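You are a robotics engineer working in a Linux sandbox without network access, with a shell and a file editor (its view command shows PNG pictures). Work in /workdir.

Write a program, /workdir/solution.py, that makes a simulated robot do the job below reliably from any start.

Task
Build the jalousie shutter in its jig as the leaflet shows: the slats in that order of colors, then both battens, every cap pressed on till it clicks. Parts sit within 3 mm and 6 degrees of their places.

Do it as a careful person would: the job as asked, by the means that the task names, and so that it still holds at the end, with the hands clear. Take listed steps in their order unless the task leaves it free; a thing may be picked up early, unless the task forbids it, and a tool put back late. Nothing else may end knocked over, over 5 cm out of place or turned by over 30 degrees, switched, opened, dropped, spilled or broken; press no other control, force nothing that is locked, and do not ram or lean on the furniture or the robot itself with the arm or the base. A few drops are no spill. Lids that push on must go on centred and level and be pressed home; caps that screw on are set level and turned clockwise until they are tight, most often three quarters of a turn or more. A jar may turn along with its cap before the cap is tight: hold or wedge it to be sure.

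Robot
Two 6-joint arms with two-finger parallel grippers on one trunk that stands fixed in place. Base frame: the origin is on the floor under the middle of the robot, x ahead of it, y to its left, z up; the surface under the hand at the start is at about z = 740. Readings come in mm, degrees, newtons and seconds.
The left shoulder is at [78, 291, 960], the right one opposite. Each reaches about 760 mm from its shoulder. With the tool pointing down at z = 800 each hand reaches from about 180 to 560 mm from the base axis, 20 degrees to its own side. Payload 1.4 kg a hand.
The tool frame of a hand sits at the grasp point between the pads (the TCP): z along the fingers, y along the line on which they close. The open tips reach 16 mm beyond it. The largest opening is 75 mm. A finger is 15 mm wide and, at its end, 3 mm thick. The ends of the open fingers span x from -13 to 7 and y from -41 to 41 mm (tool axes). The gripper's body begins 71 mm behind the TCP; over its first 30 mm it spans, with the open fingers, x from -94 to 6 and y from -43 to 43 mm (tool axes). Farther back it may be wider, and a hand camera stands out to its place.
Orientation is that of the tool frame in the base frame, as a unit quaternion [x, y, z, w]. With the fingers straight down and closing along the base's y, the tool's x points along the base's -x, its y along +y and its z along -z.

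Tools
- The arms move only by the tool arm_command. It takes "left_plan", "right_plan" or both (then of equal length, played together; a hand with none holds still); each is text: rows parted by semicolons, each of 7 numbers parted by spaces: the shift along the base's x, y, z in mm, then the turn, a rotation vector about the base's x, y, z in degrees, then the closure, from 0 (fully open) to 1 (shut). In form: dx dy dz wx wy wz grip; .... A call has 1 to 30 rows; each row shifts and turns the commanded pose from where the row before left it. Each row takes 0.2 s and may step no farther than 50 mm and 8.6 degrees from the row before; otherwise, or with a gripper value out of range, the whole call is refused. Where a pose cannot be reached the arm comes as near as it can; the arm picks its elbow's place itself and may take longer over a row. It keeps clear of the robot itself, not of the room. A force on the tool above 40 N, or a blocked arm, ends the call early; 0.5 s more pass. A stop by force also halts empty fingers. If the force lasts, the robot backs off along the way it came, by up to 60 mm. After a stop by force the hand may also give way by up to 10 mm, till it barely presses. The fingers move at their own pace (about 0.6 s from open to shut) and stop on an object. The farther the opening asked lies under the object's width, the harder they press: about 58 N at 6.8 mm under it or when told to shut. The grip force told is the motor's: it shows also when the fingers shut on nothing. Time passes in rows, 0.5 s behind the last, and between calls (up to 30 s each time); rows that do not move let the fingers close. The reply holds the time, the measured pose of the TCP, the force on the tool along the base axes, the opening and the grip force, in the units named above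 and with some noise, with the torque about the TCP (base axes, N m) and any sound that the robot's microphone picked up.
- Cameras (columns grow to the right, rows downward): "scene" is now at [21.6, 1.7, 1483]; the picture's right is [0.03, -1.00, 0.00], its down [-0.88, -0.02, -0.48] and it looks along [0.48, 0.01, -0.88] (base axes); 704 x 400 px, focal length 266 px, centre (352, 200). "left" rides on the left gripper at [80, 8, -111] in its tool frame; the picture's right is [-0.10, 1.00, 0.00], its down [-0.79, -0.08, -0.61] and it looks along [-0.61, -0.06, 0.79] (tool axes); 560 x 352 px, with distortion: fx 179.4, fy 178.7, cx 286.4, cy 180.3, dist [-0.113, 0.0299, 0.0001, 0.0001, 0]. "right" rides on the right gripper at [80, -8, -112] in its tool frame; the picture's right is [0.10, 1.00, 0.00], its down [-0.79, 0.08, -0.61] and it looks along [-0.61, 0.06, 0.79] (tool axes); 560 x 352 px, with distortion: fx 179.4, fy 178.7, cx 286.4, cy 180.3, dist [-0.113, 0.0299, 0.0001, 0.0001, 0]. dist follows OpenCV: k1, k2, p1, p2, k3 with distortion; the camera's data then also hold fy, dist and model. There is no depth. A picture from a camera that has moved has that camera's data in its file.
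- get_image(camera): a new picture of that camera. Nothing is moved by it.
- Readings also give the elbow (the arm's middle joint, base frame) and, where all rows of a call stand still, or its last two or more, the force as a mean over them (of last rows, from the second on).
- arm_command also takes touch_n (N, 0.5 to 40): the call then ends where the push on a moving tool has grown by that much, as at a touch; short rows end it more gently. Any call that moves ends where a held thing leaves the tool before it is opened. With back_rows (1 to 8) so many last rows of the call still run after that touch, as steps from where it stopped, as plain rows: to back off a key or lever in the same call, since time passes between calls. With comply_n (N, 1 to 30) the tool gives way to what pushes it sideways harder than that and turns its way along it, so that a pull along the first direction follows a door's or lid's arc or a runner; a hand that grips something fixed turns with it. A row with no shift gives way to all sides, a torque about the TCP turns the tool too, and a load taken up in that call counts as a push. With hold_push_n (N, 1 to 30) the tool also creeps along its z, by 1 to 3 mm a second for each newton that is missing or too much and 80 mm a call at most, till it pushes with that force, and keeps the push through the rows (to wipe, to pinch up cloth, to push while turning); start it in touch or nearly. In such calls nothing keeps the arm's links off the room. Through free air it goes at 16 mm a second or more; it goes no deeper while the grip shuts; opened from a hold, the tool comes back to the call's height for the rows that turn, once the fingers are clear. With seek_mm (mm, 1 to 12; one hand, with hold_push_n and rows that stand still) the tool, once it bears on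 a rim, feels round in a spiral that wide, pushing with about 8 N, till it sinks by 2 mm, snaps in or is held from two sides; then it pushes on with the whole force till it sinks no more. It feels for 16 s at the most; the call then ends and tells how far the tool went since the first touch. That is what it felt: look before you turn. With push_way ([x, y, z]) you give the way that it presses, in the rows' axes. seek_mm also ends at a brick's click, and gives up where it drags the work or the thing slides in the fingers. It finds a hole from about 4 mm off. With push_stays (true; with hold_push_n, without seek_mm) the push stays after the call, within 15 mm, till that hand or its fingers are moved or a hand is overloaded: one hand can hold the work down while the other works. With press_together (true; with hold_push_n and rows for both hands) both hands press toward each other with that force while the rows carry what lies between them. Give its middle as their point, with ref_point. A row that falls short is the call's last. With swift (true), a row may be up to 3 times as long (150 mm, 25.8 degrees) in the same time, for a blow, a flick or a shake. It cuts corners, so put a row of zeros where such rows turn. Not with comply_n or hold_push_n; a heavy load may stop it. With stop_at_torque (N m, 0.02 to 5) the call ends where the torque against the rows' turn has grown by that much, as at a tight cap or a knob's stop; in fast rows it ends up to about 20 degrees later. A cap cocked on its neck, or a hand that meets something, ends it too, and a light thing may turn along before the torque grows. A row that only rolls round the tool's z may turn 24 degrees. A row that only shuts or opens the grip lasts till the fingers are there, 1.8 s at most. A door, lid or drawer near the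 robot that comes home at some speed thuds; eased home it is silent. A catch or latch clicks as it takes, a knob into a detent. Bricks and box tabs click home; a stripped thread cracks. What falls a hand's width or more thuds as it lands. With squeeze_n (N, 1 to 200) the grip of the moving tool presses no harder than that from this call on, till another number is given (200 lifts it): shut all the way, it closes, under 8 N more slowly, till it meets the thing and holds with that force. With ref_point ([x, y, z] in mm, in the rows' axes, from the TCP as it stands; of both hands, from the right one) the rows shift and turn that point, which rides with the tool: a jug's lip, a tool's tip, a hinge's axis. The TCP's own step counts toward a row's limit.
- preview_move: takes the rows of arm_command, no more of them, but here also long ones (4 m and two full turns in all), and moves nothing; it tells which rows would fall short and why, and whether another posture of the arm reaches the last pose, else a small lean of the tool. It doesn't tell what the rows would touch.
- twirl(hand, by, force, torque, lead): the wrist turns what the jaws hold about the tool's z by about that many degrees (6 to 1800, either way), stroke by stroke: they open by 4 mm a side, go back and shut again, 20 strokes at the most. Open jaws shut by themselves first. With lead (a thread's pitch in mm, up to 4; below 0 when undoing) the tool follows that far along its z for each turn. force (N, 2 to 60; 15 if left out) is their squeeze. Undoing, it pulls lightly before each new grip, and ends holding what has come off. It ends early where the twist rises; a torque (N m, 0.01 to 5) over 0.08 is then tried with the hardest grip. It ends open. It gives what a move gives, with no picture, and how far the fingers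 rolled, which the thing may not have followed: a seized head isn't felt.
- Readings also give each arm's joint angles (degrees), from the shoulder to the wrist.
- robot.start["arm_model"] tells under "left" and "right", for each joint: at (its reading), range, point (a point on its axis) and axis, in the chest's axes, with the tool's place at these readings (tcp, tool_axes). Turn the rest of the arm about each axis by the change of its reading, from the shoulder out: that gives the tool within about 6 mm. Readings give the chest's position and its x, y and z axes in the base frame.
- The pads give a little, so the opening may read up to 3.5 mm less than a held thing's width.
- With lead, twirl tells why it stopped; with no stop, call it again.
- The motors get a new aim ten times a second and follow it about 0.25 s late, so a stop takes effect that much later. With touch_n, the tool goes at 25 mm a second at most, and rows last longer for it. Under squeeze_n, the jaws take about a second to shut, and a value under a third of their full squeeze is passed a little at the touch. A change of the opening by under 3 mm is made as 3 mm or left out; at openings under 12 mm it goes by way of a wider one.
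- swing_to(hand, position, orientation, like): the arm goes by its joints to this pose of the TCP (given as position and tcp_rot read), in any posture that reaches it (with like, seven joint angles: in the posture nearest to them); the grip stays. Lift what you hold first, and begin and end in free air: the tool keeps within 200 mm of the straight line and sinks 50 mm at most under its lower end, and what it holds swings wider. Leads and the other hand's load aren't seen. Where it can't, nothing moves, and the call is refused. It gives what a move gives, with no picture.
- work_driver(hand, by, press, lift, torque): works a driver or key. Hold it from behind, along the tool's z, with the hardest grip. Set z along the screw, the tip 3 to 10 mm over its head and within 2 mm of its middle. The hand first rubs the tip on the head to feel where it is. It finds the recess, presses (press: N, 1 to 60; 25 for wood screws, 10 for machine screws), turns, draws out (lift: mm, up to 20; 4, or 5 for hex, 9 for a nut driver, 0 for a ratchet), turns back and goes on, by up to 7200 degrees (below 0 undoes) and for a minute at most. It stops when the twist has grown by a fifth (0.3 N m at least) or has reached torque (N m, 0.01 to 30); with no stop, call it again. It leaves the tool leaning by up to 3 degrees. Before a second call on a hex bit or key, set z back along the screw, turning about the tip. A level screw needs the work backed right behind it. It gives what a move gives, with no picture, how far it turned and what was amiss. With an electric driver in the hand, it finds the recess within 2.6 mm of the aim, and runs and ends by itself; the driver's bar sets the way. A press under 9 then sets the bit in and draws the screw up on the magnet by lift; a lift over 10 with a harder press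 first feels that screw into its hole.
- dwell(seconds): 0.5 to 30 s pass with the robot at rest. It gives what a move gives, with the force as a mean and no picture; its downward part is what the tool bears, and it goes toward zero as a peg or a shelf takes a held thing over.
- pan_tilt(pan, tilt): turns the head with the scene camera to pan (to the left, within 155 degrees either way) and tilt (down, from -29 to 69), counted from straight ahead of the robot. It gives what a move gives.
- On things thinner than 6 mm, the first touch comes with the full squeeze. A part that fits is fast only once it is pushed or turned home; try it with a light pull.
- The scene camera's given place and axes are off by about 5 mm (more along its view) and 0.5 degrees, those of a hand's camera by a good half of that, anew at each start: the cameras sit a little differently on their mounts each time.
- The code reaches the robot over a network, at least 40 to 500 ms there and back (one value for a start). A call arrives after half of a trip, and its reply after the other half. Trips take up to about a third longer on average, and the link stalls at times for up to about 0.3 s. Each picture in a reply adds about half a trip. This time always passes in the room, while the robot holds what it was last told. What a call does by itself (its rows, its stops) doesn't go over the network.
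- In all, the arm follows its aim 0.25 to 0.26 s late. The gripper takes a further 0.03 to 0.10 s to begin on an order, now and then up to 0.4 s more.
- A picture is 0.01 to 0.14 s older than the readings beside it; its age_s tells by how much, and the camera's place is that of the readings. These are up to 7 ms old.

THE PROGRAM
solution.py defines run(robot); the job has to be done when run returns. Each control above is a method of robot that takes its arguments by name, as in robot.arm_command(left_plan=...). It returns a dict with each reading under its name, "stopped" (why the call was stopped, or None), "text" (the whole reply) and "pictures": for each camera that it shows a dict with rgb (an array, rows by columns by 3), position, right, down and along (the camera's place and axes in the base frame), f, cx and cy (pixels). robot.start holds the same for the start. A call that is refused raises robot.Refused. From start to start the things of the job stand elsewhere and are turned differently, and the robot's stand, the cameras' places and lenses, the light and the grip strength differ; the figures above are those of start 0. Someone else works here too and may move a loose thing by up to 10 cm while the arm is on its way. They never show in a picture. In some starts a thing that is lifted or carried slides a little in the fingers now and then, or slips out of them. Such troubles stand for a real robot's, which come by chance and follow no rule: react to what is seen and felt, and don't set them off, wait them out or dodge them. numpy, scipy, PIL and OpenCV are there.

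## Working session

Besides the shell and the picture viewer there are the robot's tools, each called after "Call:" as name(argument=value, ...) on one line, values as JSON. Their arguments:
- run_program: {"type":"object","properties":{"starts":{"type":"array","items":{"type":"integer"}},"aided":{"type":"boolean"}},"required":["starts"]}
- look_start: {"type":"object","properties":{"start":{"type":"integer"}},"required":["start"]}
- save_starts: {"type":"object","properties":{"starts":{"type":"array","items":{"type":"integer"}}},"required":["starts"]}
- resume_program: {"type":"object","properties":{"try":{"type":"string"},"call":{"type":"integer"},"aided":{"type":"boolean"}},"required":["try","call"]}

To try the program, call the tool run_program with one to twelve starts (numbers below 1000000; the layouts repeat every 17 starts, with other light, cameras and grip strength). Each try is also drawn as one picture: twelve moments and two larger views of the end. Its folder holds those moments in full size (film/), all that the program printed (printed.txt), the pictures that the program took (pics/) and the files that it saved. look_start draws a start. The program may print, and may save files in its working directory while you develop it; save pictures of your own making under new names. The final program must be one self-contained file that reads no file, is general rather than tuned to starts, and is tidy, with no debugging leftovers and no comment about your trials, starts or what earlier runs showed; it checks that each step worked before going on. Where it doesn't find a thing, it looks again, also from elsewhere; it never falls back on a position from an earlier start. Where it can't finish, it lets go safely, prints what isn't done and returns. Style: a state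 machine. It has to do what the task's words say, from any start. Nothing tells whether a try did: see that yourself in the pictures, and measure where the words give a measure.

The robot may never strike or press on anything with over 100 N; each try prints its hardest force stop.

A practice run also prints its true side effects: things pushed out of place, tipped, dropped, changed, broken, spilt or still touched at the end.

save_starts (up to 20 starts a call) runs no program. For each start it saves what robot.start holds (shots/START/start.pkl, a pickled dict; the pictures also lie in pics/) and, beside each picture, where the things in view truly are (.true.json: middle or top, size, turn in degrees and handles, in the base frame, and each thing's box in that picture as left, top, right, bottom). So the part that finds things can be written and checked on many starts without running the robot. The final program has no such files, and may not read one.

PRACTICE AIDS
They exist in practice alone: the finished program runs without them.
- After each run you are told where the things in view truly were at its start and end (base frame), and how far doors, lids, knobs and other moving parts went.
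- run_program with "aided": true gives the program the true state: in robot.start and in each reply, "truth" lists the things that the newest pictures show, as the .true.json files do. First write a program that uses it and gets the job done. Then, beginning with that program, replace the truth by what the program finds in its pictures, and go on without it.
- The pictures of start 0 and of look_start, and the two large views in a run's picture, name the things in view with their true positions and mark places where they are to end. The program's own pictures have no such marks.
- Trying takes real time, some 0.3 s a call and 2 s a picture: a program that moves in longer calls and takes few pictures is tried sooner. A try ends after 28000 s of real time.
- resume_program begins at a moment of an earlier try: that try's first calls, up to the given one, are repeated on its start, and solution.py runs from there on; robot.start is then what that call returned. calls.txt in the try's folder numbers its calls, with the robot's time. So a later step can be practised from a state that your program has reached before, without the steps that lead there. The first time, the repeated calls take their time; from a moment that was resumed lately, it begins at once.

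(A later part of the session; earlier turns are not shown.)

```bash
cd /workdir; cat src/c_kin.py src/d_survey.py
```

```text
# ---------------------------------------------------------------- the arm's shape

UPPER_ARM, FOREARM, WRIST_LINK, ELBOW_BEND = 264.0, 252.24, 74.0, 13.76
TOOL_OFFSET = np.array([44.0, 0.0, 166.3])
JOINT_RANGE = np.array([[-148, 173], [-88, 118], [0, 160], [-88, 88], [10, 170], [-118, 118]], float)
STRAIGHTEST_ELBOW, LONGEST_SPAN = 20.0, 515.0
FULL_OPENING = 75.0


def shoulder(side):
    return np.array([60.0, -300.0 * side, 960.0])


def chain(side, joints):
    """The poses of the six joints and of the tool; `side` is 1 for the right arm and -1 for the left."""
    q = np.moveaxis(joints, -1, 0)
    steps = [shift(*shoulder(side)) @ turn(Z, side * q[0]),
             shift(20.0) @ turn(Y, q[1]),
             shift(z=UPPER_ARM) @ turn(Y, q[2] - ELBOW_BEND),
             shift(z=FOREARM) @ turn(Y, q[3] + ELBOW_BEND - 90),
             shift(WRIST_LINK) @ turn(Z, side * (90 - q[4])),
             turn(X, side * q[5]),
             turn(Y, 90.0) @ shift(*TOOL_OFFSET)]
    return np.stack(list(itertools.accumulate(steps, np.matmul)), -3)


def joint_axes(side, frames):
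    return np.stack([frames[..., k, :3, axis] * sign for k, (axis, sign) in
                     enumerate([(Z, side), (Y, 1), (Y, 1), (Y, 1), (Z, -side), (X, side)])], -2)


def jacobian(side, joints):
    """The tool's shift and turn for a degree of each joint."""
    frames = chain(side, joints)
    axes = joint_axes(side, frames)
    shifts = np.cross(axes, frames[..., 6:, :3, 3] - frames[..., :6, :3, 3]) * np.radians(1)
    return np.swapaxes(np.concatenate([shifts, axes], -1), -1, -2)


def solve_joints(side, pose):
    """The joint angles for a pose of the tool, and the distance from shoulder to wrist."""
    wrist = pose[..., :3, 3] - pose[..., :3, :3] @ TOOL_OFFSET - shoulder(side)
    yaw = np.degrees(np.arctan2(wrist[..., Y], wrist[..., X]))
    hand = turn(Z, -yaw) @ pose @ turn(Y, -90.0)
    pitch = np.arctan2(-hand[..., Z, X], hand[..., X, X])
    out = np.hypot(wrist[..., X], wrist[..., Y]) - WRIST_LINK * np.cos(pitch) - 20.0
    up = wrist[..., Z] + WRIST_LINK * np.sin(pitch)
    span = np.hypot(out, up)
    bend = np.arccos(np.clip((span ** 2 - UPPER_ARM ** 2 - FOREARM ** 2) / (2 * UPPER_ARM * FOREARM), -1, 1))
    lift = np.degrees(np.arctan2(out, up) - np.arctan2(FOREARM * np.sin(bend), UPPER_ARM + FOREARM * np.cos(bend)))
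    elbow = np.degrees(bend) + ELBOW_BEND
    swivel = np.degrees(np.arcsin(np.clip(hand[..., Y, X], -1, 1)))
    roll = np.degrees(np.arctan2(-hand[..., Y, Z], hand[..., Y, Y]))
    return np.stack([side * yaw, lift, elbow, np.degrees(pitch) - lift - elbow + 90,
                     90 - side * swivel, side * roll], -1), span


def gravity_load(side, joints):
    """Roughly the torque, in N m, that the arm's own weight puts on each joint."""
    frames = chain(side, joints)
    places = frames[..., :3, 3]
    centres = np.stack([(places[..., 1, :] + places[..., 2, :]) / 2, (places[..., 2, :] + places[..., 3, :]) / 2,
                        places[..., 4, :], carry(frames[..., 6, :, :], np.array([[-35.0, 0, -100]]))[..., 0, :]], -2)
    weights = np.array([15.0, 10.0, 7.0, 8.0]) * (np.array([1, 2, 3, 5]) >= np.arange(6)[:, None])
    levers = weights @ centres - weights.sum(1)[:, None] * places[..., :6, :]
    return (np.cross(levers, (0, 0, -0.001)) * joint_axes(side, frames)).sum(-1)


def finger(side):
    """The tip, the shank and the root of a shut finger, in the tool's axes."""
    end, waist = grid((-3, 6), (0, 3.5 * side), (16,)), grid((-20, 6), (0, 6.5 * side), (-6,))
    root = grid((-62, 6), (side, 26 * side), (-58,))
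    return [Solid(np.vstack([end, waist])), Solid(np.vstack([waist, root])), box((-90, 6), (0, 26 * side), (-71, -58))]


def skin(solids, spacings, margins):
    """Rows of a point on these solids and the distance that it has to keep from things."""
    clouds = [solid.skin(spacing) for solid, spacing in zip(solids, spacings)]
    return np.vstack([np.c_[cloud, np.full(len(cloud), margin)] for cloud, margin in zip(clouds, margins)])


MOUNTS = {side: shift(80.0, -7.9 * side, -111.5) @ turn(Z, 90 - 5.6 * side) @ turn(X, -37.75) for side in (1, -1)}
FINGERS = {side: finger(side) for side in (1, -1)}
PALM = [box((-94, 6), (-45, 45), (-101, -63)), lathe([(33, -101), (33, -195)], x=-44.0, facets=8)]
CAMERA = {side: [Solid(carry(MOUNTS[side], grid((-11, 11), (-11, 11), (-22, 0)))),
                 Solid(np.vstack([centre + grid(*[(-4, 4)] * 3) for centre in ((-15, 0, -140), (84, -8 * side, -126))]))]
          for side in (1, -1)}
LINKS = {1: box((-40, 40), (-40, 40), (-30, UPPER_ARM + 30)), 2: box((-60, 35), (-38, 38), (-30, FOREARM + 25)),
         3: box((-30, WRIST_LINK + 30), (-38, 38), (-35, 60))}
FINGER_SKIN = skin(FINGERS[1], (7, 16, 35), (0.0, 1.5, 5.0))
PALM_SKIN = {side: skin(PALM + CAMERA[side], (35, 40, 14, 20), (6.0, 10.0, 1.5, 3.0)) for side in (1, -1)}
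LINK_SKIN = {joint: skin([solid], (55,), (10.0,)) for joint, solid in LINKS.items()}


class Jaws(Thing):
    """The outline of the wide open gripper, as the camera on it sees it."""

    def __init__(self, side):
        super().__init__([], np.eye(4), 'black')
        jaw = np.array([((6.5, 40.35, 11.6), (6.5, 42.5, -0.55), (0, -1, 0)),
                        ((6.5, 43.45, -9.3), (6.5, 50.15, -25.7), (0, -1, 0)),
                        ((-12.9, 37.15, 5.3), (-35.1, 38.35, -19.4), (0, 1, 0))])
        palm = np.array([((5.7, 9, -63.6), (5.7, 24, -63.6), (0, 0, -1)), ((5.7, -3, -71.4), (5.7, -13, -71.3), (0, 0, -1))])
        lines = np.vstack([jaw, jaw * (1, -1, 1), palm * (1, -side, 1)])
        self.marks = np.array([(point, unit(b - a), inward) for a, b, inward in lines for point in np.linspace(a, b, 10)])

    def edges(self, eye):
        return self.marks


# ---------------------------------------------------------------- the arm's errors

class Calibration:
    """A Kalman filter for where the links truly are, given what the motors read."""
    BASE, OFFSET, SAG, PLAY, TOOL, PASSING = range(6)
    SPREAD = np.array([(10, 10, 3, 0.4, 0.6, 0.8), (1.5,) * 6, (0.001, 0.05, 0.05, 0.5, 0.5, 0.5), (0.06,) * 6,
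                       (2, 2, 2, 0.6, 0.6, 0.6), (0.15, 0.06, 0.06, 0.12, 0.1, 0.1)])

    def __init__(self, side):
        self.side, self.mount = side, MOUNTS[side]
        self.state = np.zeros((6, 6))
        self.state[self.PLAY] = 0.15, 0.07, 0.03, 0.05, 0.08, 0.05
        self.covariance = np.diag(self.SPREAD.ravel() ** 2)

    def error(self, joints, sense):
        """By how much the links differ from the motors, which last turned in the given sense."""
        state = self.state
        return (state[self.OFFSET] + state[self.SAG] * gravity_load(self.side, joints)
                - state[self.PLAY] * sense + state[self.PASSING])

    def ends(self):
        """The corrections at the arm's base and at its tool."""
        middle = shift(550.0, 0.0, TABLE)
        return moved(middle, self.state[self.BASE]) @ inverse(middle), moved(np.eye(4), self.state[self.TOOL])

    def frames(self, angles):
        base, tool = self.ends()
        frames = base @ chain(self.side, angles)
        frames[..., 6, :, :] = frames[..., 6, :, :] @ tool
        return frames

    def solve(self, poses):
        """The links' angles for poses of the tool, and how many degrees or mm these leave to the limits."""
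        base, tool = self.ends()
        angles, span = solve_joints(self.side, inverse(base) @ poses @ inverse(tool))
        joints = angles - self.state[self.OFFSET]
        slack = np.minimum(joints - JOINT_RANGE[:, 0], JOINT_RANGE[:, 1] - joints).min(-1)
        return angles, np.minimum(slack, LONGEST_SPAN - span)

    def camera(self, joints, sense):
        return self.frames(joints + self.error(joints, sense))[6] @ self.mount

    def slopes(self, joints, sense):
        """How the camera's pose changes with each number of the state."""
        state, camera, columns = self.state, self.camera(joints, sense), []
        for change in np.eye(36).reshape(36, 6, 6) * 0.01:
            self.state = state + change
            columns.append(difference(camera, self.camera(joints, sense)) * 100)
        self.state = state
        return np.array(columns).T

    def travel(self, degrees):
        """Lets the errors that pass with each move fade."""
        keep = np.ones((6, 6))
        keep[self.PASSING] = np.exp(-(degrees + degrees.mean()) / 12)
        self.state = self.state * keep
        keep = keep.ravel()
        self.covariance = self.covariance * np.outer(keep, keep) + np.diag(self.SPREAD.ravel() ** 2 * (1 - keep ** 2))

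    def doubt(self, joints, sense):
        slopes = self.slopes(joints, sense)
        return slopes @ self.covariance @ slopes.T

    def learn(self, joints, sense, fit):
        start, prior = self.state, inverse(self.covariance)
        for _ in range(2):
            slopes = self.slopes(joints, sense)
            miss = difference(self.camera(joints, sense), fit.pose) + slopes @ (self.state - start).ravel()
            self.covariance = inverse(prior + slopes.T @ fit.information @ slopes)
            self.state = start + (self.covariance @ slopes.T @ (fit.information @ miss + fit.pull)).reshape(6, 6)

    def find_mount(self, lens, pictures):
        """Finds where the camera sits on the hand; in the brightest of several pictures only the gripper is dark."""
        view = View(lens, MOUNTS[self.side], [], np.max(pictures, 0))
        fit = best_fit(view, [(view, Jaws(self.side))], [], spread(view, (3, 3, 3, 0.3, 0.3, 0.3)), 0.93, 20)
        if fit.share < 0.7:
            raise Trouble('the fingers are not seen clearly')
        self.mount = view.pose


# ---------------------------------------------------------------- moving an arm

class Trouble(Exception):
    """A step did not work out."""


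class Link:
    """The robot, its latest readings, and whether it has heard something click."""

    def __init__(self, robot):
        self.robot, self.readings, self.clicked = robot, robot.start, False

    def ask(self, control, **arguments):
        try:
            reply = getattr(self.robot, control)(**arguments)
        except self.robot.Refused as refusal:
            raise Trouble(f'{control} was refused: {refusal}') from refusal
        self.clicked |= bool(re.search('heard:.*(snap|click)', reply['text']))
        return reply

    def call(self, control, **arguments):
        self.readings = self.ask(control, **arguments)
        return self.readings

    def picture(self, camera):
        return self.ask('get_image', camera=camera)['pictures'][camera]


class Arm:
    """Leads the links along paths, making up for the joints' friction, play and softness."""
    STIFFNESS = np.radians([400.0, 400.0, 400.0, 18.0, 18.0, 18.0])

    def __init__(self, link, name):
        self.link, self.name, self.side = link, name, 1 if name == 'right' else -1
        self.calibration, self.lens = Calibration(self.side), Lens(link.readings['pictures'][name])
        self.friction, self.bias, self.sense = np.array([0.12, 0.42, 0.35, 0.8, 0.55, 0.52]), np.zeros(6), np.ones(6)
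        self.opening, self.part, self.grip, self.width = FULL_OPENING, None, None, 0.0
        self.order = self.joints = self.aim = self.turning_point = self.haven = self.adrift = None
        self.restart()

    def reading(self, name):
        return np.array(self.link.readings[f'{self.name}_{name}'])

    def read_pose(self):
        pose = shift(*self.reading('position'))
        pose[:3, :3] = Rotation.from_quat(self.reading('tcp_rot')).as_matrix()
        return pose

    def restart(self):
        """Goes on from the measured pose, where the robot's own aim is not known."""
        self.order, self.adrift = self.read_pose(), True
        self.joints = solve_joints(self.side, self.order)[0]
        self.aim = self.turning_point = self.angles()

    def take_aim(self):
        """Tells the robot its aim outright; later rows then count from a known pose."""
        quaternion = Rotation.from_matrix(self.order[:3, :3]).as_quat()
        self.link.call('swing_to', hand=self.name, position=self.order[:3, 3].tolist(), orientation=quaternion.tolist())
        self.adrift = False

    def angles(self):
        return self.joints + self.calibration.error(self.joints, self.sense)

    def tool(self):
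        return self.calibration.frames(self.angles())[6]

    def lag(self, way):
        """How far the tool has stayed behind its aim."""
        return (self.calibration.frames(self.aim)[6] - self.tool())[:3, 3] @ way

    def holds(self):
        return self.part is not None and self.reading('grip_width') > self.width - 5

    def learn(self, fit):
        """Corrects the calibration by a fit of the camera's pose."""
        before = self.angles()
        self.calibration.learn(self.joints, self.sense, fit)
        change = self.angles() - before
        self.aim, self.turning_point = self.aim + change, self.turning_point + change
        self.carry_part()

    def hand(self, tool, opening):
        fingers = [Thing(FINGERS[side], tool @ shift(y=side * opening / 2)) for side in (1, -1)]
        return fingers + [Thing(PALM, tool), Thing(CAMERA[self.side], tool)]

    def body(self, angles=None, opening=None):
        """The arm as things: two fingers, the palm, the camera and the links."""
        frames = self.calibration.frames(self.angles() if angles is None else angles)
        return (self.hand(frames[6], self.reading('grip_width') if opening is None else opening)
                + [Thing([solid], frames[joint]) for joint, solid in LINKS.items()])

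    def skin(self, tools, openings):
        """Points on the hand at each of these poses and openings, and the distance that each has to keep."""
        jaw = FINGER_SKIN[:, :3] + np.multiply.outer(openings, (0, 0.5, 0))[..., None, :]
        palm = PALM_SKIN[self.side]
        points = [carry(tools, jaw), carry(tools, jaw * (1, -1, 1)), carry(tools, palm[:, :3])]
        return np.concatenate(points, -2), np.r_[FINGER_SKIN[:, 3], FINGER_SKIN[:, 3], palm[:, 3]]

    def send(self, orders):
        """Plays poses in the robot's own reckoning, which counts in tenths."""
        rows = []
        for order in orders:
            length, angle = gap(self.order, order)
            for pieces in range(int(max(length / 48, angle / 8.3)) + 1, 0, -1):
                step = (difference(self.order, order) / pieces).round(1)
                rows.append(' '.join(f'{value:.1f}' for value in step) + f' {1 - self.opening / FULL_OPENING:.2f}')
                self.order = moved(self.order, step)
        for first in range(0, len(rows), 30):
            reply = self.link.call('arm_command', **{f'{self.name}_plan': ';'.join(rows[first:first + 30])})
            if reply['stopped']:
                self.restart()
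                self.carry_part()
                raise Trouble(reply['stopped'])
        self.joints = solve_joints(self.side, self.read_pose())[0]
        self.carry_part()
        if self.part and not self.holds():
            raise Trouble('the part has left the fingers')

    def carry_part(self):
        if self.part:
            self.part.pose = self.tool() @ inverse(self.grip)

    def follow(self, path, rest=2, push=(0.0, 0.0, 0.0)):
        """Leads the links through a path of angles, a row for each, bearing down with `push` newtons."""
        orders = []
        for angles in path:
            ahead = (angles - self.turning_point) * self.sense
            self.sense = np.where(ahead < -0.08, -self.sense, self.sense)
            self.turning_point = np.where((ahead > 0) | (ahead < -0.08), angles, self.turning_point)
            self.calibration.travel(np.abs(angles - self.aim))
            self.aim, joints = angles, angles - self.calibration.error(angles, self.sense)
            load = jacobian(self.side, angles)[:3].T @ push / np.radians(1000) / self.STIFFNESS
            order = joints + self.friction * self.sense + self.bias + load
            order[2] = max(order[2], STRAIGHTEST_ELBOW)
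            orders.append(chain(self.side, order)[6])
        self.send(orders + orders[-1:] * rest)

    def steps(self, start, goal, pace):
        """Angles that lead straight to the goal, at about `pace` mm a row."""
        tools = self.calibration.frames(np.linspace(start, goal, 6))[:, 6]
        shifts, turns = gap(tools[:-1], tools[1:])
        count = int(max(shifts.max(), turns.max() * 5.5) * 5 / pace) + 1
        return list(np.linspace(start, goal, count + 1)[1:])

    def sweep_through(self, waypoints):
        """Moves briskly through waypoints in free air and eases into the last, its haven for close work."""
        if self.adrift:
            self.take_aim()
        path, self.haven = [self.aim], None
        for waypoint in waypoints:
            path += self.steps(path[-1], waypoint, 36)
        self.follow(path[1:-1] + [path[-1] + (path[-2] - path[-1]) * share for share in (0.4, 0.15, 0.05, 0)], rest=3)
        self.haven = self.calibration.frames(self.aim)[6]

    def line(self, pose, pace):
        """Moves the tool on a straight line, at `pace` mm a row."""
        start = self.calibration.frames(self.aim)[6]
        step = difference(start, pose)
        count = int(max(norm(step[:3]), norm(step[3:]) * 3) / pace) + 1
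        angles, slack = self.calibration.solve(np.array([moved(start, step * (k + 1) / count) for k in range(count)]))
        if slack.min() < -1:
            raise Trouble(f'the {self.name} arm cannot follow a line')
        self.follow(angles)

    def settle(self, pose, way, tolerance=1.2):
        """Comes slowly to a pose along a way, so that every joint's friction and play are taken up."""
        for attempt in range(5):
            (back, goal), slack = self.calibration.solve(np.array([shift(*-6 * way) @ pose, pose]))
            if slack.min() < -1:
                raise Trouble(f'the {self.name} arm cannot reach its pose')
            lead = np.where(np.abs(goal - back) > 0.1, goal - back, 0.1 * self.sense)
            back = goal - np.sign(lead) * np.maximum(np.abs(lead), 0.35)
            self.follow(self.steps(self.aim, back, 8) + list(np.linspace(back, goal, 5)), rest=1)
            lag = np.clip(self.aim - self.angles(), -1.5, 1.5) * (0.7 if attempt == 0 else 0.45)
            self.bias, self.friction = self.bias + 0.85 * lag, np.clip(self.friction + 0.15 * lag * self.sense, 0.03, 2)
            miss = difference(pose, self.tool())
            if max(norm(np.cross(miss[:3], way)), abs(miss[:3] @ way) / 2, norm(miss[3:]) * 1.3) < tolerance:
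                return

    def set_jaws(self, opening):
        self.opening = float(np.clip(opening, 0, FULL_OPENING))
        self.send([self.order] * 4)
        return float(self.reading('grip_width'))

    def snap(self):
        """Takes a picture; its camera's data tell where the motors have come to rest."""
        picture = self.link.picture(self.name)
        self.joints = solve_joints(self.side, camera_pose(picture) @ inverse(MOUNTS[self.side]))[0]
        return picture['rgb']


# ---------------------------------------------------------------- finding things

BENCH = np.array([[-380.0, -595.0], [450.0, 595.0]])
STRIPE = 10.7


def on_table(thing, shifts, yaw):
    """The covariance of a thing that rests on the table."""
    return spread(thing, (shifts, shifts, 0.3, 0.1, 0.1, yaw))


def find_frame(view):
    frame = Frame(shift(560.0, 50.0, TABLE))
    sweep(view, frame, [], 260, 6.5, np.arange(-30, 31, 5))
    sweep(view, frame, [], 8, 2, np.arange(-4, 5))
    if Fit(frame, [(view, frame)], [], spread(frame, (3, 3, 1e-3, 1e-3, 1e-3, 1))).share < 0.5:
        raise Trouble('the frame is not in sight')
    return frame


def coverage(view, slat, things):
    """How much of a standing slat's upper part shows its colour."""
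    points = carry(slat.pose, grid(np.linspace(-68, 68, 12), (0,), (15, 21)))
    points = points[view.shows(points, things)]
    return np.minimum(sample(view.shade(slat.colour), view.project(points)), 1).mean() if len(points) > 6 else 0.0


class Bench:
    """All that stands on the table."""

    def __init__(self, view):
        self.frame = find_frame(view)
        self.pins, self.jig = Pins(self.frame.pose), Jig(self.frame.pose)
        self.next_bench = Thing([box((-100, 700), (BENCH[0, Y] - 700, BENCH[0, Y] - 150), (0, 180))], self.frame.pose)
        self.holders, self.loose, self.fitted, self.mirages = [], [], [], []
        self.leaflet = Leaflet(self.frame.pose @ shift(220.0, 0.0, Leaflet.RAISED) @ turn(Y, Leaflet.LEAN))
        self.steady(view)
        sweep(view, self.leaflet, [self.frame], 130, 5, np.arange(-30, 31, 3), 2.0)
        sweep(view, self.leaflet, [self.frame], 8, 2, np.arange(-3, 4), 2.0)
        fit = Fit(self.leaflet, [(view, self.leaflet)], [self.frame], spread(self.leaflet, (5, 5, 2, 0.5, 1, 2)))
        if fit.share < 0.4:
            raise Trouble('the leaflet is not in sight')

    def fixtures(self):
        return [self.frame, self.pins, self.jig, self.leaflet, self.next_bench] + self.fitted

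    def things(self, *without):
        return [thing for thing in self.fixtures() + self.holders + self.loose if thing not in without]

    def steady(self, view):
        """Corrects the pose of the head's camera by what it sees of the frame."""
        best_fit(view, [(view, self.frame)], self.fitted, spread(view, (4, 4, 7, 0.4, 0.4, 0.4)), 0.8, 6)

    def take_stock(self, view):
        """Adds the loose parts that a view shows, and keeps the holder's empty pieces while it has not moved."""
        for find in (self.find_slats, self.find_battens, self.find_caps):
            self.loose += [part for part in find(view) if self.is_new(part)]
        filled = [Holder(part.pose) for part in self.loose if isinstance(part, Slat) and part.stands()]
        if filled and self.in_holder(filled[0]):
            filled += [piece for piece in self.holders if distance(piece.place() - (0, 0, 20), filled) > 0]
        self.holders = filled or self.holders

    def in_holder(self, slat):
        return any(norm(slat.place() - piece.place()) < 12 for piece in self.holders)

    def is_new(self, part):
        return all(other.colour != part.colour or norm(other.place() - part.place()) > 20 for other in self.loose)

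    def is_real(self, part):
        """Tells whether a part could lie there, and has not been looked for there in vain."""
        return (all(norm(part.place() - place) > 12 for place in self.mirages)
                and distance(carry(part.pose, part.SOLID.skin(14)), self.fixtures()).min() > -5)

    def blobs(self, view, colour, height, things):
        """Yields the places, at a height over the table, that each patch of a colour covers."""
        _, labels = cv2.connectedComponents((view.shade(colour) > 0.5).astype(np.uint8))
        rows, columns = np.nonzero(labels)
        places = view.on_level(np.c_[columns, rows], TABLE + height)
        labels = labels[rows, columns] * (view.shows(places, things) & ~hidden(places, view.pose[:3, 3], self.fitted, 5))
        for label in np.unique(labels[labels > 0]):
            middle = carry(inverse(self.frame.pose), places[labels == label]).mean(0)[:2]
            if (BENCH[0] < middle).all() and (middle < BENCH[1]).all():
                yield places[labels == label]

    def long_blobs(self, view, colour, height):
        """Yields a pose, with its x along the patch, for each patch that is as long as a part."""
        for places in self.blobs(view, colour, height, self.fixtures()):
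            if len(places) > 25:
                middle = places.mean(0)
                way = np.linalg.svd(places - middle, full_matrices=False)[2][0]
                ends = np.percentile((places - middle) @ way, (1, 99))
                if ends[1] - ends[0] > 90:
                    yield shift(*middle + way * ends.mean()) @ turn(Z, np.degrees(np.arctan2(way[Y], way[X])))

    def find_battens(self, view):
        found, things = [], self.fixtures()
        for pose in self.long_blobs(view, 'green', BATTEN_HALF[Z]):
            batten = Batten(pose)
            sweep(view, batten, things, 21, 3, np.arange(-6, 7, 2))
            if sweep(view, batten, things, 4, 1, np.arange(-1.5, 2, 0.5)) > 0.55 and self.is_real(batten):
                found.append(batten)
        return found

    def find_slats(self, view):
        """The slats that stand in their holder, and any that lie flat."""
        candidates, found, things = [], [], self.fixtures()
        for colour in SLAT_COLOURS:
            for pose in self.long_blobs(view, colour, SLAT_STANDS):
                candidates.append(Slat(pose, colour))
            for pose in self.long_blobs(view, colour, SLAT_HALF[Y]):
                candidates.append(Slat(pose @ turn(X, 90.0), colour))
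        for slat in candidates:
            sweep(view, slat, things, 40, 4, np.arange(-24, 25, 4))
        scores = np.array([sweep(view, slat, things, 4, 1, np.arange(-3, 4)) for slat in candidates])
        scores += [0.3 * self.in_holder(slat) for slat in candidates]
        for index in np.argsort(-scores)[:(scores > 0.45).sum()]:
            slat = candidates[index]
            behind = view.on_level(view.project(slat.place()[None]), TABLE)
            if self.is_real(slat) and not hidden(behind, view.pose[:3, 3], found, 8)[0]:
                found += [slat] + (self.neighbours(view, slat) if slat.stands() else [])
        return [slat for index, slat in enumerate(found)
                if all(norm(slat.place() - other.place()) > 25 for other in found[:index])]

    def neighbours(self, view, first):
        """The slats in the other slots of the holder."""
        found, things = [], self.fixtures()
        for slot in range(1 - len(GROOVES), len(GROOVES)):
            pose = first.pose @ shift(y=slot * HOLDER_PITCH)
            slat = max((Slat(pose, colour) for colour in SLAT_COLOURS), key=lambda slat: coverage(view, slat, things))
            if slot and coverage(view, slat, things) > 0.6:
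                found.append(slat)
        return found

    def find_caps(self, view):
        """The caps on the table, the clearest first."""
        found, things = [], self.things()
        for places in self.blobs(view, 'brass', CAP_HEIGHT / 2, things):
            if len(places) >= 3 and np.ptp(places, axis=0).max() < 45:
                cap = Cap(shift(*places.mean(0)))
                score = sweep(view, cap, things, 6, 1.5, width=1.5)
                if score > 0.55 and distance(cap.place(), things) > CAP_RADIUS - 2 and self.is_real(cap):
                    found.append((score, cap))
        return [cap for _, cap in sorted(found, key=lambda candidate: -candidate[0])]

    def read_order(self, view):
        """How much the leaflet's view from above speaks for each colour in each groove, counted from the right."""
        spots = carry(self.leaflet.pose, grid((0,), np.arange(-208.0, -98.0), np.arange(54.0, 72.0, 2)))
        if not view.shows(spots, [self.frame]).all():
            return np.zeros((len(GROOVES), len(SLAT_COLOURS)))
        profile = sample(view.rgb, view.project(spots).reshape(110, -1, 2)).mean(1)
        first = np.convolve(profile.min(1), np.ones(round(len(GROOVES) * STRIPE)), 'valid').argmin()
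        red, green, blue = profile[np.round(first + STRIPE * (np.arange(len(GROOVES)) + 0.5)).astype(int)].T
        return np.c_[red - 1.3 * green + 0.3 * blue, 0.7 * (green - blue), 1.2 * (blue - red) + 15]
```

```bash
cd /workdir; cat src/e_plan.py
```

```text
# ---------------------------------------------------------------- grips and berths

PAD, TIP = np.array([2.0, 0.0, 12.0]), np.array([[-3.0, 0.0, 16.0], [6.0, 0.0, 16.0]])
UPRIGHT = np.array([0.0, 0.0, -1.0])
GAPE, LET_GO = 14.0, 7.0


class Grips:
    """Poses of the tool in a part's axes, the widths that they close on, and how awkward they are."""

    def __init__(self, poses, widths, costs):
        self.poses = np.reshape(poses, (-1, 4, 4))
        self.widths, self.costs = (np.broadcast_to(values, len(self.poses)) for values in (widths, costs))

    def __getitem__(self, which):
        return Grips(self.poses[which], self.widths[which], self.costs[which])

    def __add__(self, other):
        return Grips(np.r_[self.poses, other.poses], np.r_[self.widths, other.widths], np.r_[self.costs, other.costs])

    def __len__(self):
        return len(self.poses)

    def plus(self, costs):
        """Those grips that are still possible with these further costs."""
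        return Grips(self.poses, self.widths, self.costs + costs)[np.isfinite(costs)]

    def shortlist(self, count, chance):
        return self[np.argsort(self.costs + chance.exponential(0.6, len(self)))[:count]]

    def under(self, symmetries):
        count = len(symmetries)
        return Grips(symmetries @ self.poses[:, None], self.widths.repeat(count), self.costs.repeat(count))


def pinch(offset, lean, floor):
    """Grips from above that close along y at x = offset, lean toward x, and reach down to z = floor."""
    leaning = turn(Y, -lean) @ DOWN
    lowest = carry(leaning, TIP - PAD)[..., Z].min(-1)
    return shift(offset, 0.0, floor - lowest) @ leaning @ shift(*-PAD)


def slat_grips():
    """By the faces, or by the long edges when it lies flat."""
    offset, lean = grid(np.arange(-48, 49, 12), np.arange(-20, 56, 5)).T
    costs = (offset / 45) ** 2 + ((lean - 20) / 40) ** 2
    return (Grips(pinch(offset, lean, SLAT_HALF[Z] - 15), 2 * SLAT_HALF[Y], costs)
            + Grips(turn(X, -90.0) @ pinch(offset, lean, 1 - SLAT_HALF[Y]), 2 * SLAT_HALF[Z], costs + 1)[::3])


def batten_grips():
    """Across the width; rolled so that the pads bear on two opposite edges; or by the faces at a corner."""
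    offset, lean, roll = grid(np.arange(-140, 141, 20), np.arange(-24, 65, 8), (0, -15, 15, -21, 21)).T
    cos, sin = np.cos(np.radians(roll)), np.abs(np.sin(np.radians(roll)))
    bite = np.where(roll == 0, BATTEN_HALF[Z] - 1, np.abs(BATTEN_HALF[Y] * sin - BATTEN_HALF[Z] * cos) + 5)
    costs = (offset / 80) ** 2 + ((lean - 15) / 45) ** 2 + (roll / 11) ** 2
    across = Grips(turn(X, roll) @ pinch(offset, lean, -bite), 2 * (BATTEN_HALF[Y] * cos + BATTEN_HALF[Z] * sin), costs)
    heading, flip = grid(np.arange(10, 91, 8), (0, 180)).T
    corner = shift(BATTEN_HALF[X] - 13, 13 - BATTEN_HALF[Y]) @ turn(Z, heading) @ turn(X, -90.0) @ turn(Z, flip)
    return across + Grips(corner @ shift(*-PAD), 2 * BATTEN_HALF[Z], 3.0)


def cap_grips():
    lean = np.r_[-50:45:5, 45:58:1.25]
    return Grips(pinch(0.0, lean, 3.5 - CAP_HEIGHT / 2), 2 * CAP_RADIUS, ((lean - 15) / 30) ** 2)


def pokes():
    """Poses of the shut hand with its lowest point at the origin."""
    heading, lean = grid(np.arange(0, 360, 15), np.arange(0, 61, 7.5)).T
    return Grips(turn(Z, heading) @ turn(Y, -lean) @ DOWN @ shift(*-TIP[1]), 0.0, (lean / 30) ** 2)


HALF_TURNS = np.array([np.eye(4)] + [turn(axis, 180.0) for axis in (Z, X, Y)])
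GRIPS = {Slat: slat_grips(), Batten: batten_grips(), Cap: cap_grips()}
POKES = pokes()
PART_SKIN = {kind: kind.SOLID.skin(14) for kind in GRIPS}
SYMMETRIES = {Slat: HALF_TURNS, Batten: HALF_TURNS, Cap: turn(Z, np.arange(0.0, 360.0, 5.0))}


class Berth:
    """Where a part belongs. It goes in along its z and meets the frame `entry` mm before it is home.

    `stops` lists how far from home its going in is checked, and `releases` how far from home it may be let go.
    """

    def __init__(self, name, kind, colour, home, entry=0.0, stops=(), releases=(0,)):
        self.name, self.kind, self.colour, self.home, self.way = name, kind, colour, home, -home[:3, Z]
        self.entry, self.stops, self.releases = entry, stops, releases

    def short_of(self, pose, length):
        return shift(*-length * self.way) @ pose

    def offsets(self, pose, wanted):
        """By how much the corners of a part's leading end are off where they should be."""
        corners = carry(wanted, self.kind.SOLID.corners)
        leading = self.kind.SOLID.corners[corners @ self.way > (corners @ self.way).max() - 1]
        if self.kind is Cap:
            leading = leading.mean(0, keepdims=True)
        return carry(pose, leading) - carry(wanted, leading)

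    def aside(self, pose, wanted):
        return norm(np.cross(self.offsets(pose, wanted), self.way)).max()

    def behind(self, pose, wanted):
        return -(self.offsets(pose, wanted) @ self.way).min()


def berths(frame, order):
    """The leaflet's steps: the slats from the right, the far and the near batten, and the caps."""
    result = [Berth(f'slat {number + 1}', Slat, colour, frame.pose @ shift(0.0, y + 14.8, 25.9) @ turn(X, GROOVE_SLANT),
                    52.0, (43, 36), (4, 8, 12, 17, 23)) for number, (y, colour) in enumerate(zip(GROOVES, order))]
    result += [Berth(f'the {name} batten', Batten, 'green', frame.pose @ shift(x, 0.0, FRAME_TOP + BATTEN_HALF[Z])
                     @ turn(Z, 90.0), PIN_TOP - FRAME_TOP, (8,), (2, 5, 8, 10, 12))
               for name, x in (('far', PINS[0, X]), ('near', PINS[-1, X]))]
    height = FRAME_TOP + 2 * BATTEN_HALF[Z]
    return result + [Berth(f'cap {number + 1}', Cap, 'brass', frame.pose @ shift(x, y, height + CAP_HEIGHT / 2),
                           PIN_TOP - height) for number, (x, y) in enumerate(PINS)]


# ---------------------------------------------------------------- planning

PARKED = np.array([-45.0, 2.0, 98.0, 65.0, 90.0, 0.0])
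STAND_OFF = 40.0
SWAP_COST, RELAY_COST = 2.0, 3.0
WITHDRAWAL, RUN_UP, RAKED_TO = 28.0, 16.0, (660.0, 675.0, 690.0)


def strain(slack, least):
    """The cost of working near the limits of an arm."""
    return np.where(slack > least, 18 / (np.maximum(slack, 0) + 2), np.inf)


def off_trunk(points):
    """How far a cloud of points keeps from the trunk and the shoulders."""
    return np.maximum(points[..., X] - 160.0, np.abs(points[..., Y]) - 400.0).min(-1)


class Planner:
    """Chooses grips, hand-overs, viewpoints and routes that the arms can reach and that touch nothing.

    With some `whim` it strays from its best choice, so that a step that failed is tried in another way.
    """

    def __init__(self, arms, bench, chance, whim=0.0):
        self.arms, self.bench, self.chance, self.whim, self.spots = arms, bench, chance, whim, {}

    def other(self, arm):
        return self.arms[arm is self.arms[0]]

    def uniform(self, low, high, count):
        return self.chance.uniform(low, high, (count,) + np.shape(low))

    def room(self, arm, tools, openings, things):
        """How much room the hand has to spare at each pose. The fingertips may go right down to the table."""
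        points, margins = arm.skin(tools, openings)
        height = points[..., Z] - TABLE
        height = np.where((margins == 0) & (height > 0.3), np.inf, height - 0.3)
        return np.minimum(off_trunk(points) - 15, (np.minimum(distance(points, things, 40.0), height) - margins).min(-1))

    def whole_room(self, arm, angles, opening, things, laden=True):
        """The same for the whole arm with what it carries."""
        frames = arm.calibration.frames(angles)
        points, margins = arm.skin(frames[:, 6], opening)
        if laden and arm.part:
            load = carry(frames[:, 6] @ inverse(arm.grip), PART_SKIN[type(arm.part)])
            points, margins = np.concatenate([points, load], 1), np.r_[margins, np.zeros(load.shape[1])]
        trunk = off_trunk(points)
        points = np.concatenate([points] + [carry(frames[:, joint], LINK_SKIN[joint][:, :3]) for joint in LINKS], 1)
        margins = np.concatenate([margins] + [LINK_SKIN[joint][:, 3] for joint in LINKS])
        return np.minimum(trunk, (np.minimum(distance(points, things), points[..., Z] - TABLE) - margins).min(-1))

    def obstacles(self, arm):
        other = self.other(arm)
        return self.bench.things() + other.body() + ([other.part] if other.part else [])

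    def rate(self, arm, tools, openings, way, stretch, things):
        """The cost of working at each of these poses of the tool, coming along a way and drawing back."""
        stations = shift(*np.outer(-way, (0, 0.4 * stretch, stretch)))[:, None] @ tools.reshape(-1, 4, 4)
        stations = np.concatenate([stations, stations[:1] @ shift(z=-WITHDRAWAL)])
        costs = strain(arm.calibration.solve(stations)[1].min(0), 2.5)
        costs += self.chance.exponential(self.whim, len(costs))
        openings = np.broadcast_to(openings, tools.shape[:-2]).ravel()
        for which in np.array_split(np.flatnonzero(np.isfinite(costs)), np.isfinite(costs).sum() // 300 + 1):
            room = self.room(arm, stations[:, which], openings[which], things).min(0)
            costs[which] += np.where(room > 0, 4 / (np.maximum(room, 0) + 2), np.inf)
        return costs.reshape(tools.shape[:-2])

    def grips(self, arm, kind):
        """The grips in which the palm and the camera stay off the part."""
        grips, palm = GRIPS[kind], PALM_SKIN[arm.side]
        return grips[(kind.SOLID.distance(carry(grips.poses, palm[:, :3])) - palm[:, 3]).min(-1) > 4]

    def picking(self, arm, part, grips, things=None):
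        """The cost of picking a part up, for each grip and symmetry."""
        tools = part.pose @ SYMMETRIES[type(part)] @ grips.poses[:, None]
        return self.rate(arm, tools, grips.widths[:, None] + GAPE, UPRIGHT, STAND_OFF, things or self.bench.things(part))

    def placing(self, arm, berth, grips):
        """The cost of putting a part in its berth, for each grip, symmetry and point of release."""
        tools = berth.home @ SYMMETRIES[berth.kind] @ grips.poses[:, None]
        return np.stack([self.rate(arm, berth.short_of(tools, release), grips.widths[:, None] + LET_GO, berth.way,
                                   berth.entry + 25 - release, self.bench.things()) + 0.07 * release
                         for release in berth.releases], -1)

    def meetings(self, kind):
        """Poses in free air in which a part might change hands."""
        poses = shift(*self.uniform((320, -120, 900), (480, 120, 1020), 3000).T)
        poses[:, :3, :3] = Rotation.from_quat(self.chance.normal(size=(3000, 4))).as_matrix()
        return self.in_free_air(kind, poses)

    def in_free_air(self, kind, poses):
        return poses[carry(poses, kind.SOLID.corners)[..., Z].min(-1) > TABLE + 125]

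    def swapping(self, giver, gives, takes, meetings):
        """Yields, for each grip of the giver, the cost of handing over to each of the taker's at each meeting."""
        taker = self.other(giver)
        giving, taking = (strain(arm.calibration.solve(meetings @ grips.poses[:, None])[1], 10)
                          for arm, grips in ((giver, gives), (taker, takes)))
        points, margins = taker.skin(takes.poses, takes.widths + GAPE)
        for pose, width, cost in zip(gives.poses, gives.widths, giving):
            room = (distance(points, giver.hand(pose, width + GAPE)) - margins).min(-1)
            yield np.where(room > 10, SWAP_COST + 15 / np.maximum(room, 1) + takes.costs, np.inf)[:, None] + cost + taking

    def takes(self, taker, berth, swaps):
        """The best grips for the hand that takes a part over, with what the rest of the way costs."""
        grips = self.grips(taker, berth.kind)
        grips = grips.shortlist(120, self.chance) if swaps else grips
        return self.onward(taker, berth, grips, swaps).shortlist(24, self.chance).under(SYMMETRIES[berth.kind])

    def free_spots(self):
        """Places on the table, before the frame, where a cap can be put down."""
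        spots = shift(*grid((-265, -195), np.arange(-180, 181, 90), (CAP_HEIGHT / 2,)).T)
        spots = self.bench.frame.pose @ spots
        return [Berth('the table', Cap, 'brass', spot)
                for spot in spots[distance(spots[:, :3, 3], self.bench.things()) > 45]]

    def relays(self, berth):
        """Free spots from which a cap can go straight to its berth, and what that costs."""
        if berth not in self.spots:
            grips = [self.onward(arm, berth, self.grips(arm, Cap), 0).shortlist(8, self.chance) for arm in self.arms]
            costs = {spot: min((self.picking(arm, Cap(spot.home), some).min(1) + some.costs).min(initial=np.inf)
                               for arm, some in zip(self.arms, grips)) for spot in self.free_spots()}
            self.spots[berth] = [(spot, costs[spot] + RELAY_COST) for spot in sorted(costs, key=costs.get)
                                 if np.isfinite(costs[spot])]
        return self.spots[berth]

    def onward(self, arm, berth, grips, swaps):
        """Adds to these grips the cost of bringing a part to its berth, changing grips at most so often."""
        if not len(grips):
            return grips
        direct = grips.plus(self.placing(arm, berth, grips).min((1, 2)))
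        if not swaps:
            return direct
        few = grips.shortlist(5 if berth.kind is Cap else 30, self.chance)
        if berth.kind is Cap:
            costs = [self.placing(arm, spot, few).min((1, 2)) + cost for spot, cost in self.relays(berth)[:8]]
            return direct + few.plus(np.min(costs + [np.full(len(few), np.inf)], 0))
        takes = self.takes(self.other(arm), berth, swaps - 1)
        costs = [each.min(initial=np.inf) for each in self.swapping(arm, few, takes, self.meetings(berth.kind))]
        return direct + few.plus(np.array(costs))

    def first_grip(self, parts, berth):
        """The part to pick up for a berth, the arm and the grip; None if it cannot be done."""
        picks, options = [], []
        for part, arm in itertools.product(parts, self.arms):
            grips = self.grips(arm, berth.kind)
            picks.append((part, arm, grips.plus(self.picking(arm, part, grips).min(1))))
        for swaps, good_enough in enumerate((5.5, 1e3, 1e3)):
            for part, arm, grips in picks:
                grips = self.onward(arm, berth, grips, swaps)
                if len(grips):
                    options.append((grips.costs.min(), part, arm, grips[grips.costs.argmin()]))
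            options.sort(key=lambda option: option[0])
            if options and options[0][0] < good_enough:
                return options[0][1:]
        return None

    def errand(self, caps, limit):
        """A free spot, and the cap, the arm and the grip to bring one of these there; None if that costs too much."""
        options = []
        for cap, arm in itertools.product(caps, self.arms):
            grips = self.grips(arm, Cap)
            grips = grips.plus(self.picking(arm, cap, grips).min(1) - grips.costs)
            for spot in self.free_spots() if len(grips) and grips.costs.min() < limit else []:
                costs = grips.costs + self.placing(arm, spot, grips).min((1, 2))
                options.append((costs.min(), spot, cap, arm, grips[costs.argmin()]))
        best = min(options, key=lambda option: option[0], default=(np.inf,))
        return best[1:] if np.isfinite(best[0]) else None

    def fetching(self, cap):
        """The cost of picking a cap up when the frame has its battens and caps on."""
        things = self.bench.fixtures() + [Thing([box((-98, 98), (-152, 152), (0, 56)), box((-91, 91), (-118, 118), (0, 70))],
                                                self.bench.frame.pose)]
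        return min(self.picking(arm, cap, self.grips(arm, Cap)[::-2], things).min() for arm in self.arms)

    def raking(self, arm, cap, batten, grips, least_room):
        """Ways to draw a cap nearer with a batten's side: the cost, the grip, the batten's last pose and the stroke."""
        toward, things = cap.place() - shoulder(arm.side), self.bench.things(batten, cap)
        turned, afterward = grips.under(HALF_TURNS), {}
        for side, angle, dip, reach in grid((1, -1), np.arange(16, 57, 4), (3, 7, 12, 18, 24), RAKED_TO):
            touching = (shift(*cap.place()) @ turn(Z, side * angle + np.degrees(np.arctan2(toward[Y], toward[X])))
                        @ shift(26 - 0.55 * dip, -side * (BATTEN_HALF[Y] + CAP_RADIUS), BATTEN_HALF[Z] - CAP_HEIGHT / 2 - 1)
                        @ turn(Y, dip) @ shift(-BATTEN_HALF[X]))
            way, length = side * touching[:3, Y], max(norm(toward[:2]) - reach, 20) / np.sin(np.radians(angle))
            poses = shift(*np.outer(way, np.linspace(-RUN_UP, length, 8))) @ touching
            room = min(distance(carry(poses, PART_SKIN[Batten]), things).min(),
                       distance(cap.place() + np.outer(np.linspace(0, length, 5), way), things).min() - 20)
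            if room < least_room:
                continue
            costs = self.rate(arm, poses[-1] @ turned.poses, turned.widths, way, RUN_UP + length, things) + turned.costs
            best = costs.argmin()
            if np.isfinite(costs[best]):
                if (side, angle, reach) not in afterward:
                    afterward[side, angle, reach] = min(self.fetching(Cap(shift(*length * way) @ cap.pose)), 8)
                yield (costs[best] + 20 / room + dip / 8 + length / 100 + 3 * afterward[side, angle, reach],
                       grips[best // len(HALF_TURNS)], poses[-1] @ HALF_TURNS[best % len(HALF_TURNS)],
                       (RUN_UP + length) * way)

    def rake_grip(self, battens, caps):
        """The batten, the arm and the grip with which these caps are best drawn nearer; None if none will do."""
        options = []
        for batten, arm in itertools.product(battens, self.arms):
            grips = self.grips(arm, Batten)
            grips = grips.plus(self.picking(arm, batten, grips).min(1))
            options += [(cost, batten, arm, grip) for cap in caps if len(grips)
                        for cost, grip, _, _ in self.raking(arm, cap, batten, grips, 7)]
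        return min(options, key=lambda option: option[0])[1:] if options else None

    def poking(self, part, point, way, stretch):
        """The arm and the pose of its shut hand that best push on a point of a part."""
        tools, things = shift(*point) @ POKES.poses, self.bench.things()
        costs = np.array([self.rate(arm, shift(*-2 * way) @ tools, 0.0, way, stretch, things) for arm in self.arms])
        palms = np.array([distance(arm.skin(tools, 0.0)[0][:, -len(PALM_SKIN[1]):], [part]).min(1) for arm in self.arms])
        costs = np.where(palms > 5, costs + POKES.costs + 2 * norm(tools[:, :3, Z] - way), np.inf)
        if not np.isfinite(costs.min()):
            raise Trouble('no hand gets at the part to push it')
        which, pose = np.unravel_index(costs.argmin(), costs.shape)
        return self.arms[which], tools[pose]

    def resting(self, arm):
        """A pose of the tool at which what it holds lies low and just touches a free place of the table."""
        tools = (shift(*grid((330, 420), np.arange(-400, 401, 100), (0,)).T)[:, None] @ POKES.poses[::2]).reshape(-1, 4, 4)
        skin = carry(inverse(arm.grip), PART_SKIN[type(arm.part)])
        tools = shift(z=TABLE - carry(tools, skin)[..., Z].min(-1)) @ tools
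        points, things = carry(tools, skin), self.bench.things()
        costs = self.rate(arm, tools, arm.width + LET_GO, UPRIGHT, STAND_OFF, things) + points[..., Z].mean(-1) / 3
        return tools[np.where(distance(points, things).min(-1) > 15, costs, np.inf).argmin()]

    def hand_over(self, giver, berth, swaps):
        """The cost, the taker's grip and the part's pose for the best hand-over; None if there is none."""
        takes, meetings, best = self.takes(self.other(giver), berth, swaps - 1), self.meetings(berth.kind), None
        for _ in range(3):
            costs = next(self.swapping(giver, Grips(giver.grip, giver.width, 0.0), takes, meetings))
            costs += 0.004 * norm(giver.calibration.solve(meetings @ giver.grip)[0] - giver.aim)
            ranked = list(zip(*np.unravel_index(np.argsort(costs, None)[:min(np.isfinite(costs).sum(), 60)], costs.shape)))
            best = next(((costs[take, meeting], takes[take], meetings[meeting]) for take, meeting in ranked
                         if self.can_meet(giver, takes[take], meetings[meeting])), best)
            if ranked:
                near = meetings[[meeting for _, meeting in ranked[:12]]].repeat(100, 0)
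                meetings = self.in_free_air(berth.kind, moved(near, self.chance.normal(0, (25,) * 3 + (10,) * 3, (len(near), 6))))
        return best

    def can_meet(self, giver, take, pose):
        """Tells whether each hand can come and go while the other holds the part at this pose."""
        taker, backs = self.other(giver), shift(z=-np.linspace(0, STAND_OFF + 15, 4))
        (giving, slack), (taking, more) = (arm.calibration.solve(pose @ grip @ backs)
                                           for arm, grip in ((giver, giver.grip), (taker, take.poses[0])))
        things, gape = self.bench.things(), max(take.widths[0], giver.width) + GAPE
        return (min(slack.min(), more.min()) > 5
                and self.whole_room(giver, giving, gape, things + taker.body(taking[0], gape), False).min() > 8
                and self.whole_room(taker, taking, gape, things + giver.body(giving[0], gape)).min() > 8)

    def viewpoints(self, arm, spot, distances, room, things, count):
        """Angles at which the arm has room and its camera sees a spot beyond the fingertips."""
        toward = spot - shoulder(arm.side)
        heading, tilt, lean, aside, ahead, far = self.uniform((-110, -40, 0, -35, 3, distances[0]),
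                                                              (110, 40, 80, 35, 26, distances[1]), 8000).T
        seen = shift(*arm.calibration.mount[:3, 3]) @ turn(X, aside) @ turn(Y, -ahead) @ shift(z=far)
        tools = (shift(*spot) @ turn(Z, heading + np.degrees(np.arctan2(toward[Y], toward[X]))) @ turn(X, tilt)
                 @ turn(Y, -lean) @ DOWN @ shift(*-seen[:, :3, 3].T))
        angles, slack = arm.calibration.solve(tools)
        angles, found = angles[slack > 8], np.zeros((0, 6))
        for some in np.array_split(angles, len(angles) // 300 + 1):
            if len(found) < count:
                found = np.vstack([found, some[self.whole_room(arm, some, FULL_OPENING, things) > room]])
        return found[:count]

    def insight(self, arm, angles, opening, part, others):
        """What a picture from these angles would tell about a part's pose relative to the frame."""
        body, things = arm.body(angles, opening), self.bench.things(part) + [part]
        view = View(arm.lens, body[2].pose @ arm.calibration.mount, body[:3] + others)
        frame, edges = Edges(view, self.bench.frame, things).slopes(view), Edges(view, part, things)
        both = np.c_[edges.slopes(part), edges.slopes(view)]
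        information = both.T @ both
        information[6:, 6:] += frame.T @ frame + inverse(spread(view, (1.5, 1.5, 1.5, 0.25, 0.25, 0.25)))
        return information[:6, :6] - information[:6, 6:] @ np.linalg.solve(information[6:, 6:], information[6:, :6])

    def lookouts(self, arm, part, known, in_view, in_the_way):
        """Angles from which an arm's camera adds most to what is known of a part's pose, the best first."""
        things = self.bench.things() + [part] + in_the_way
        candidates = self.viewpoints(arm, part.place(), (150, 400), 20, things, 60)
        if self.whole_room(arm, arm.aim[None], FULL_OPENING, things)[0] > 20:
            candidates = np.vstack([candidates, arm.aim])
        known = known + inverse(spread(part, (2,) * 6))
        sizes = np.r_[1, 1, 1, [np.radians(max(norm(part.SOLID.extent), 25))] * 3] ** 2
        costs = [np.sqrt(np.diag(inverse(known + self.insight(arm, angles, FULL_OPENING, part, in_view))) @ sizes)
                 * (1 + 0.001 * norm(angles - arm.aim)) for angles in candidates]
        return np.vstack([candidates[np.argsort(costs)], PARKED])

    def watching(self, worker, poses):
        """Lookouts for the idle arm while the other takes its part through these poses; the first one counts."""
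        stations, part = worker.calibration.solve(poses @ worker.grip)[0], copy.copy(worker.part)
        part.pose, bodies = poses[0], [worker.body(angles) for angles in stations]
        known = self.insight(worker, stations[0], worker.width, part, [])
        return self.lookouts(self.other(worker), part, known, bodies[0], sum(bodies, [worker.part]))

    def route(self, arm, goal, wanted):
        """Waypoints by which the arm gets to these angles without touching anything; None if there are none."""
        things, opening = self.obstacles(arm), max(arm.opening, arm.width)
        ends = np.array([arm.aim, goal])
        lifts = shift(*self.uniform((-90, -60, 30), (10, 60, 170), 20).T)
        lifted = arm.calibration.solve(lifts[:, None] @ arm.calibration.frames(ends)[:, 6])[0].reshape(-1, 6)
        between = ends[0] + self.uniform((0,), (1,), 50) * (goal - ends[0]) + self.chance.normal(0, 22, (50, 6))
        nodes = np.vstack([ends, PARKED, lifted, between])
        angles, slack = arm.calibration.solve(arm.calibration.frames(nodes)[:, 6])
        rooms = self.whole_room(arm, nodes, opening, things)
        usable = (np.arange(len(nodes)) < 2) | ((slack > 5) & (rooms > wanted + 5) & (norm(angles - nodes) < 1))
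        if rooms[1] < 0:
            return None
        nodes, rooms = nodes[usable], rooms[usable]
        lengths = norm((nodes[:, None] - nodes) * (1, 1, 0.8, 0.5, 0.4, 0.3)) + 3
        proven = np.zeros(lengths.shape, bool)
        for _ in range(150):
            total, before = dijkstra(lengths, indices=1, return_predecessors=True)
            if not np.isfinite(total[0]):
                return None
            path = [0]
            while path[-1] != 1:
                path.append(before[path[-1]])
            for a, b in zip(path, path[1:]):
                if not proven[a, b]:
                    room = self.whole_room(arm, np.array(arm.steps(nodes[a], nodes[b], 12)), opening, things).min()
                    if room < min(wanted, min(rooms[a], rooms[b]) - 1, max(0.7 * min(rooms[a], rooms[b]), 0)):
                        lengths[a, b] = lengths[b, a] = np.inf
                        break
                    proven[a, b] = proven[b, a] = True
            else:
                return nodes[path[1:]]
        return None
```

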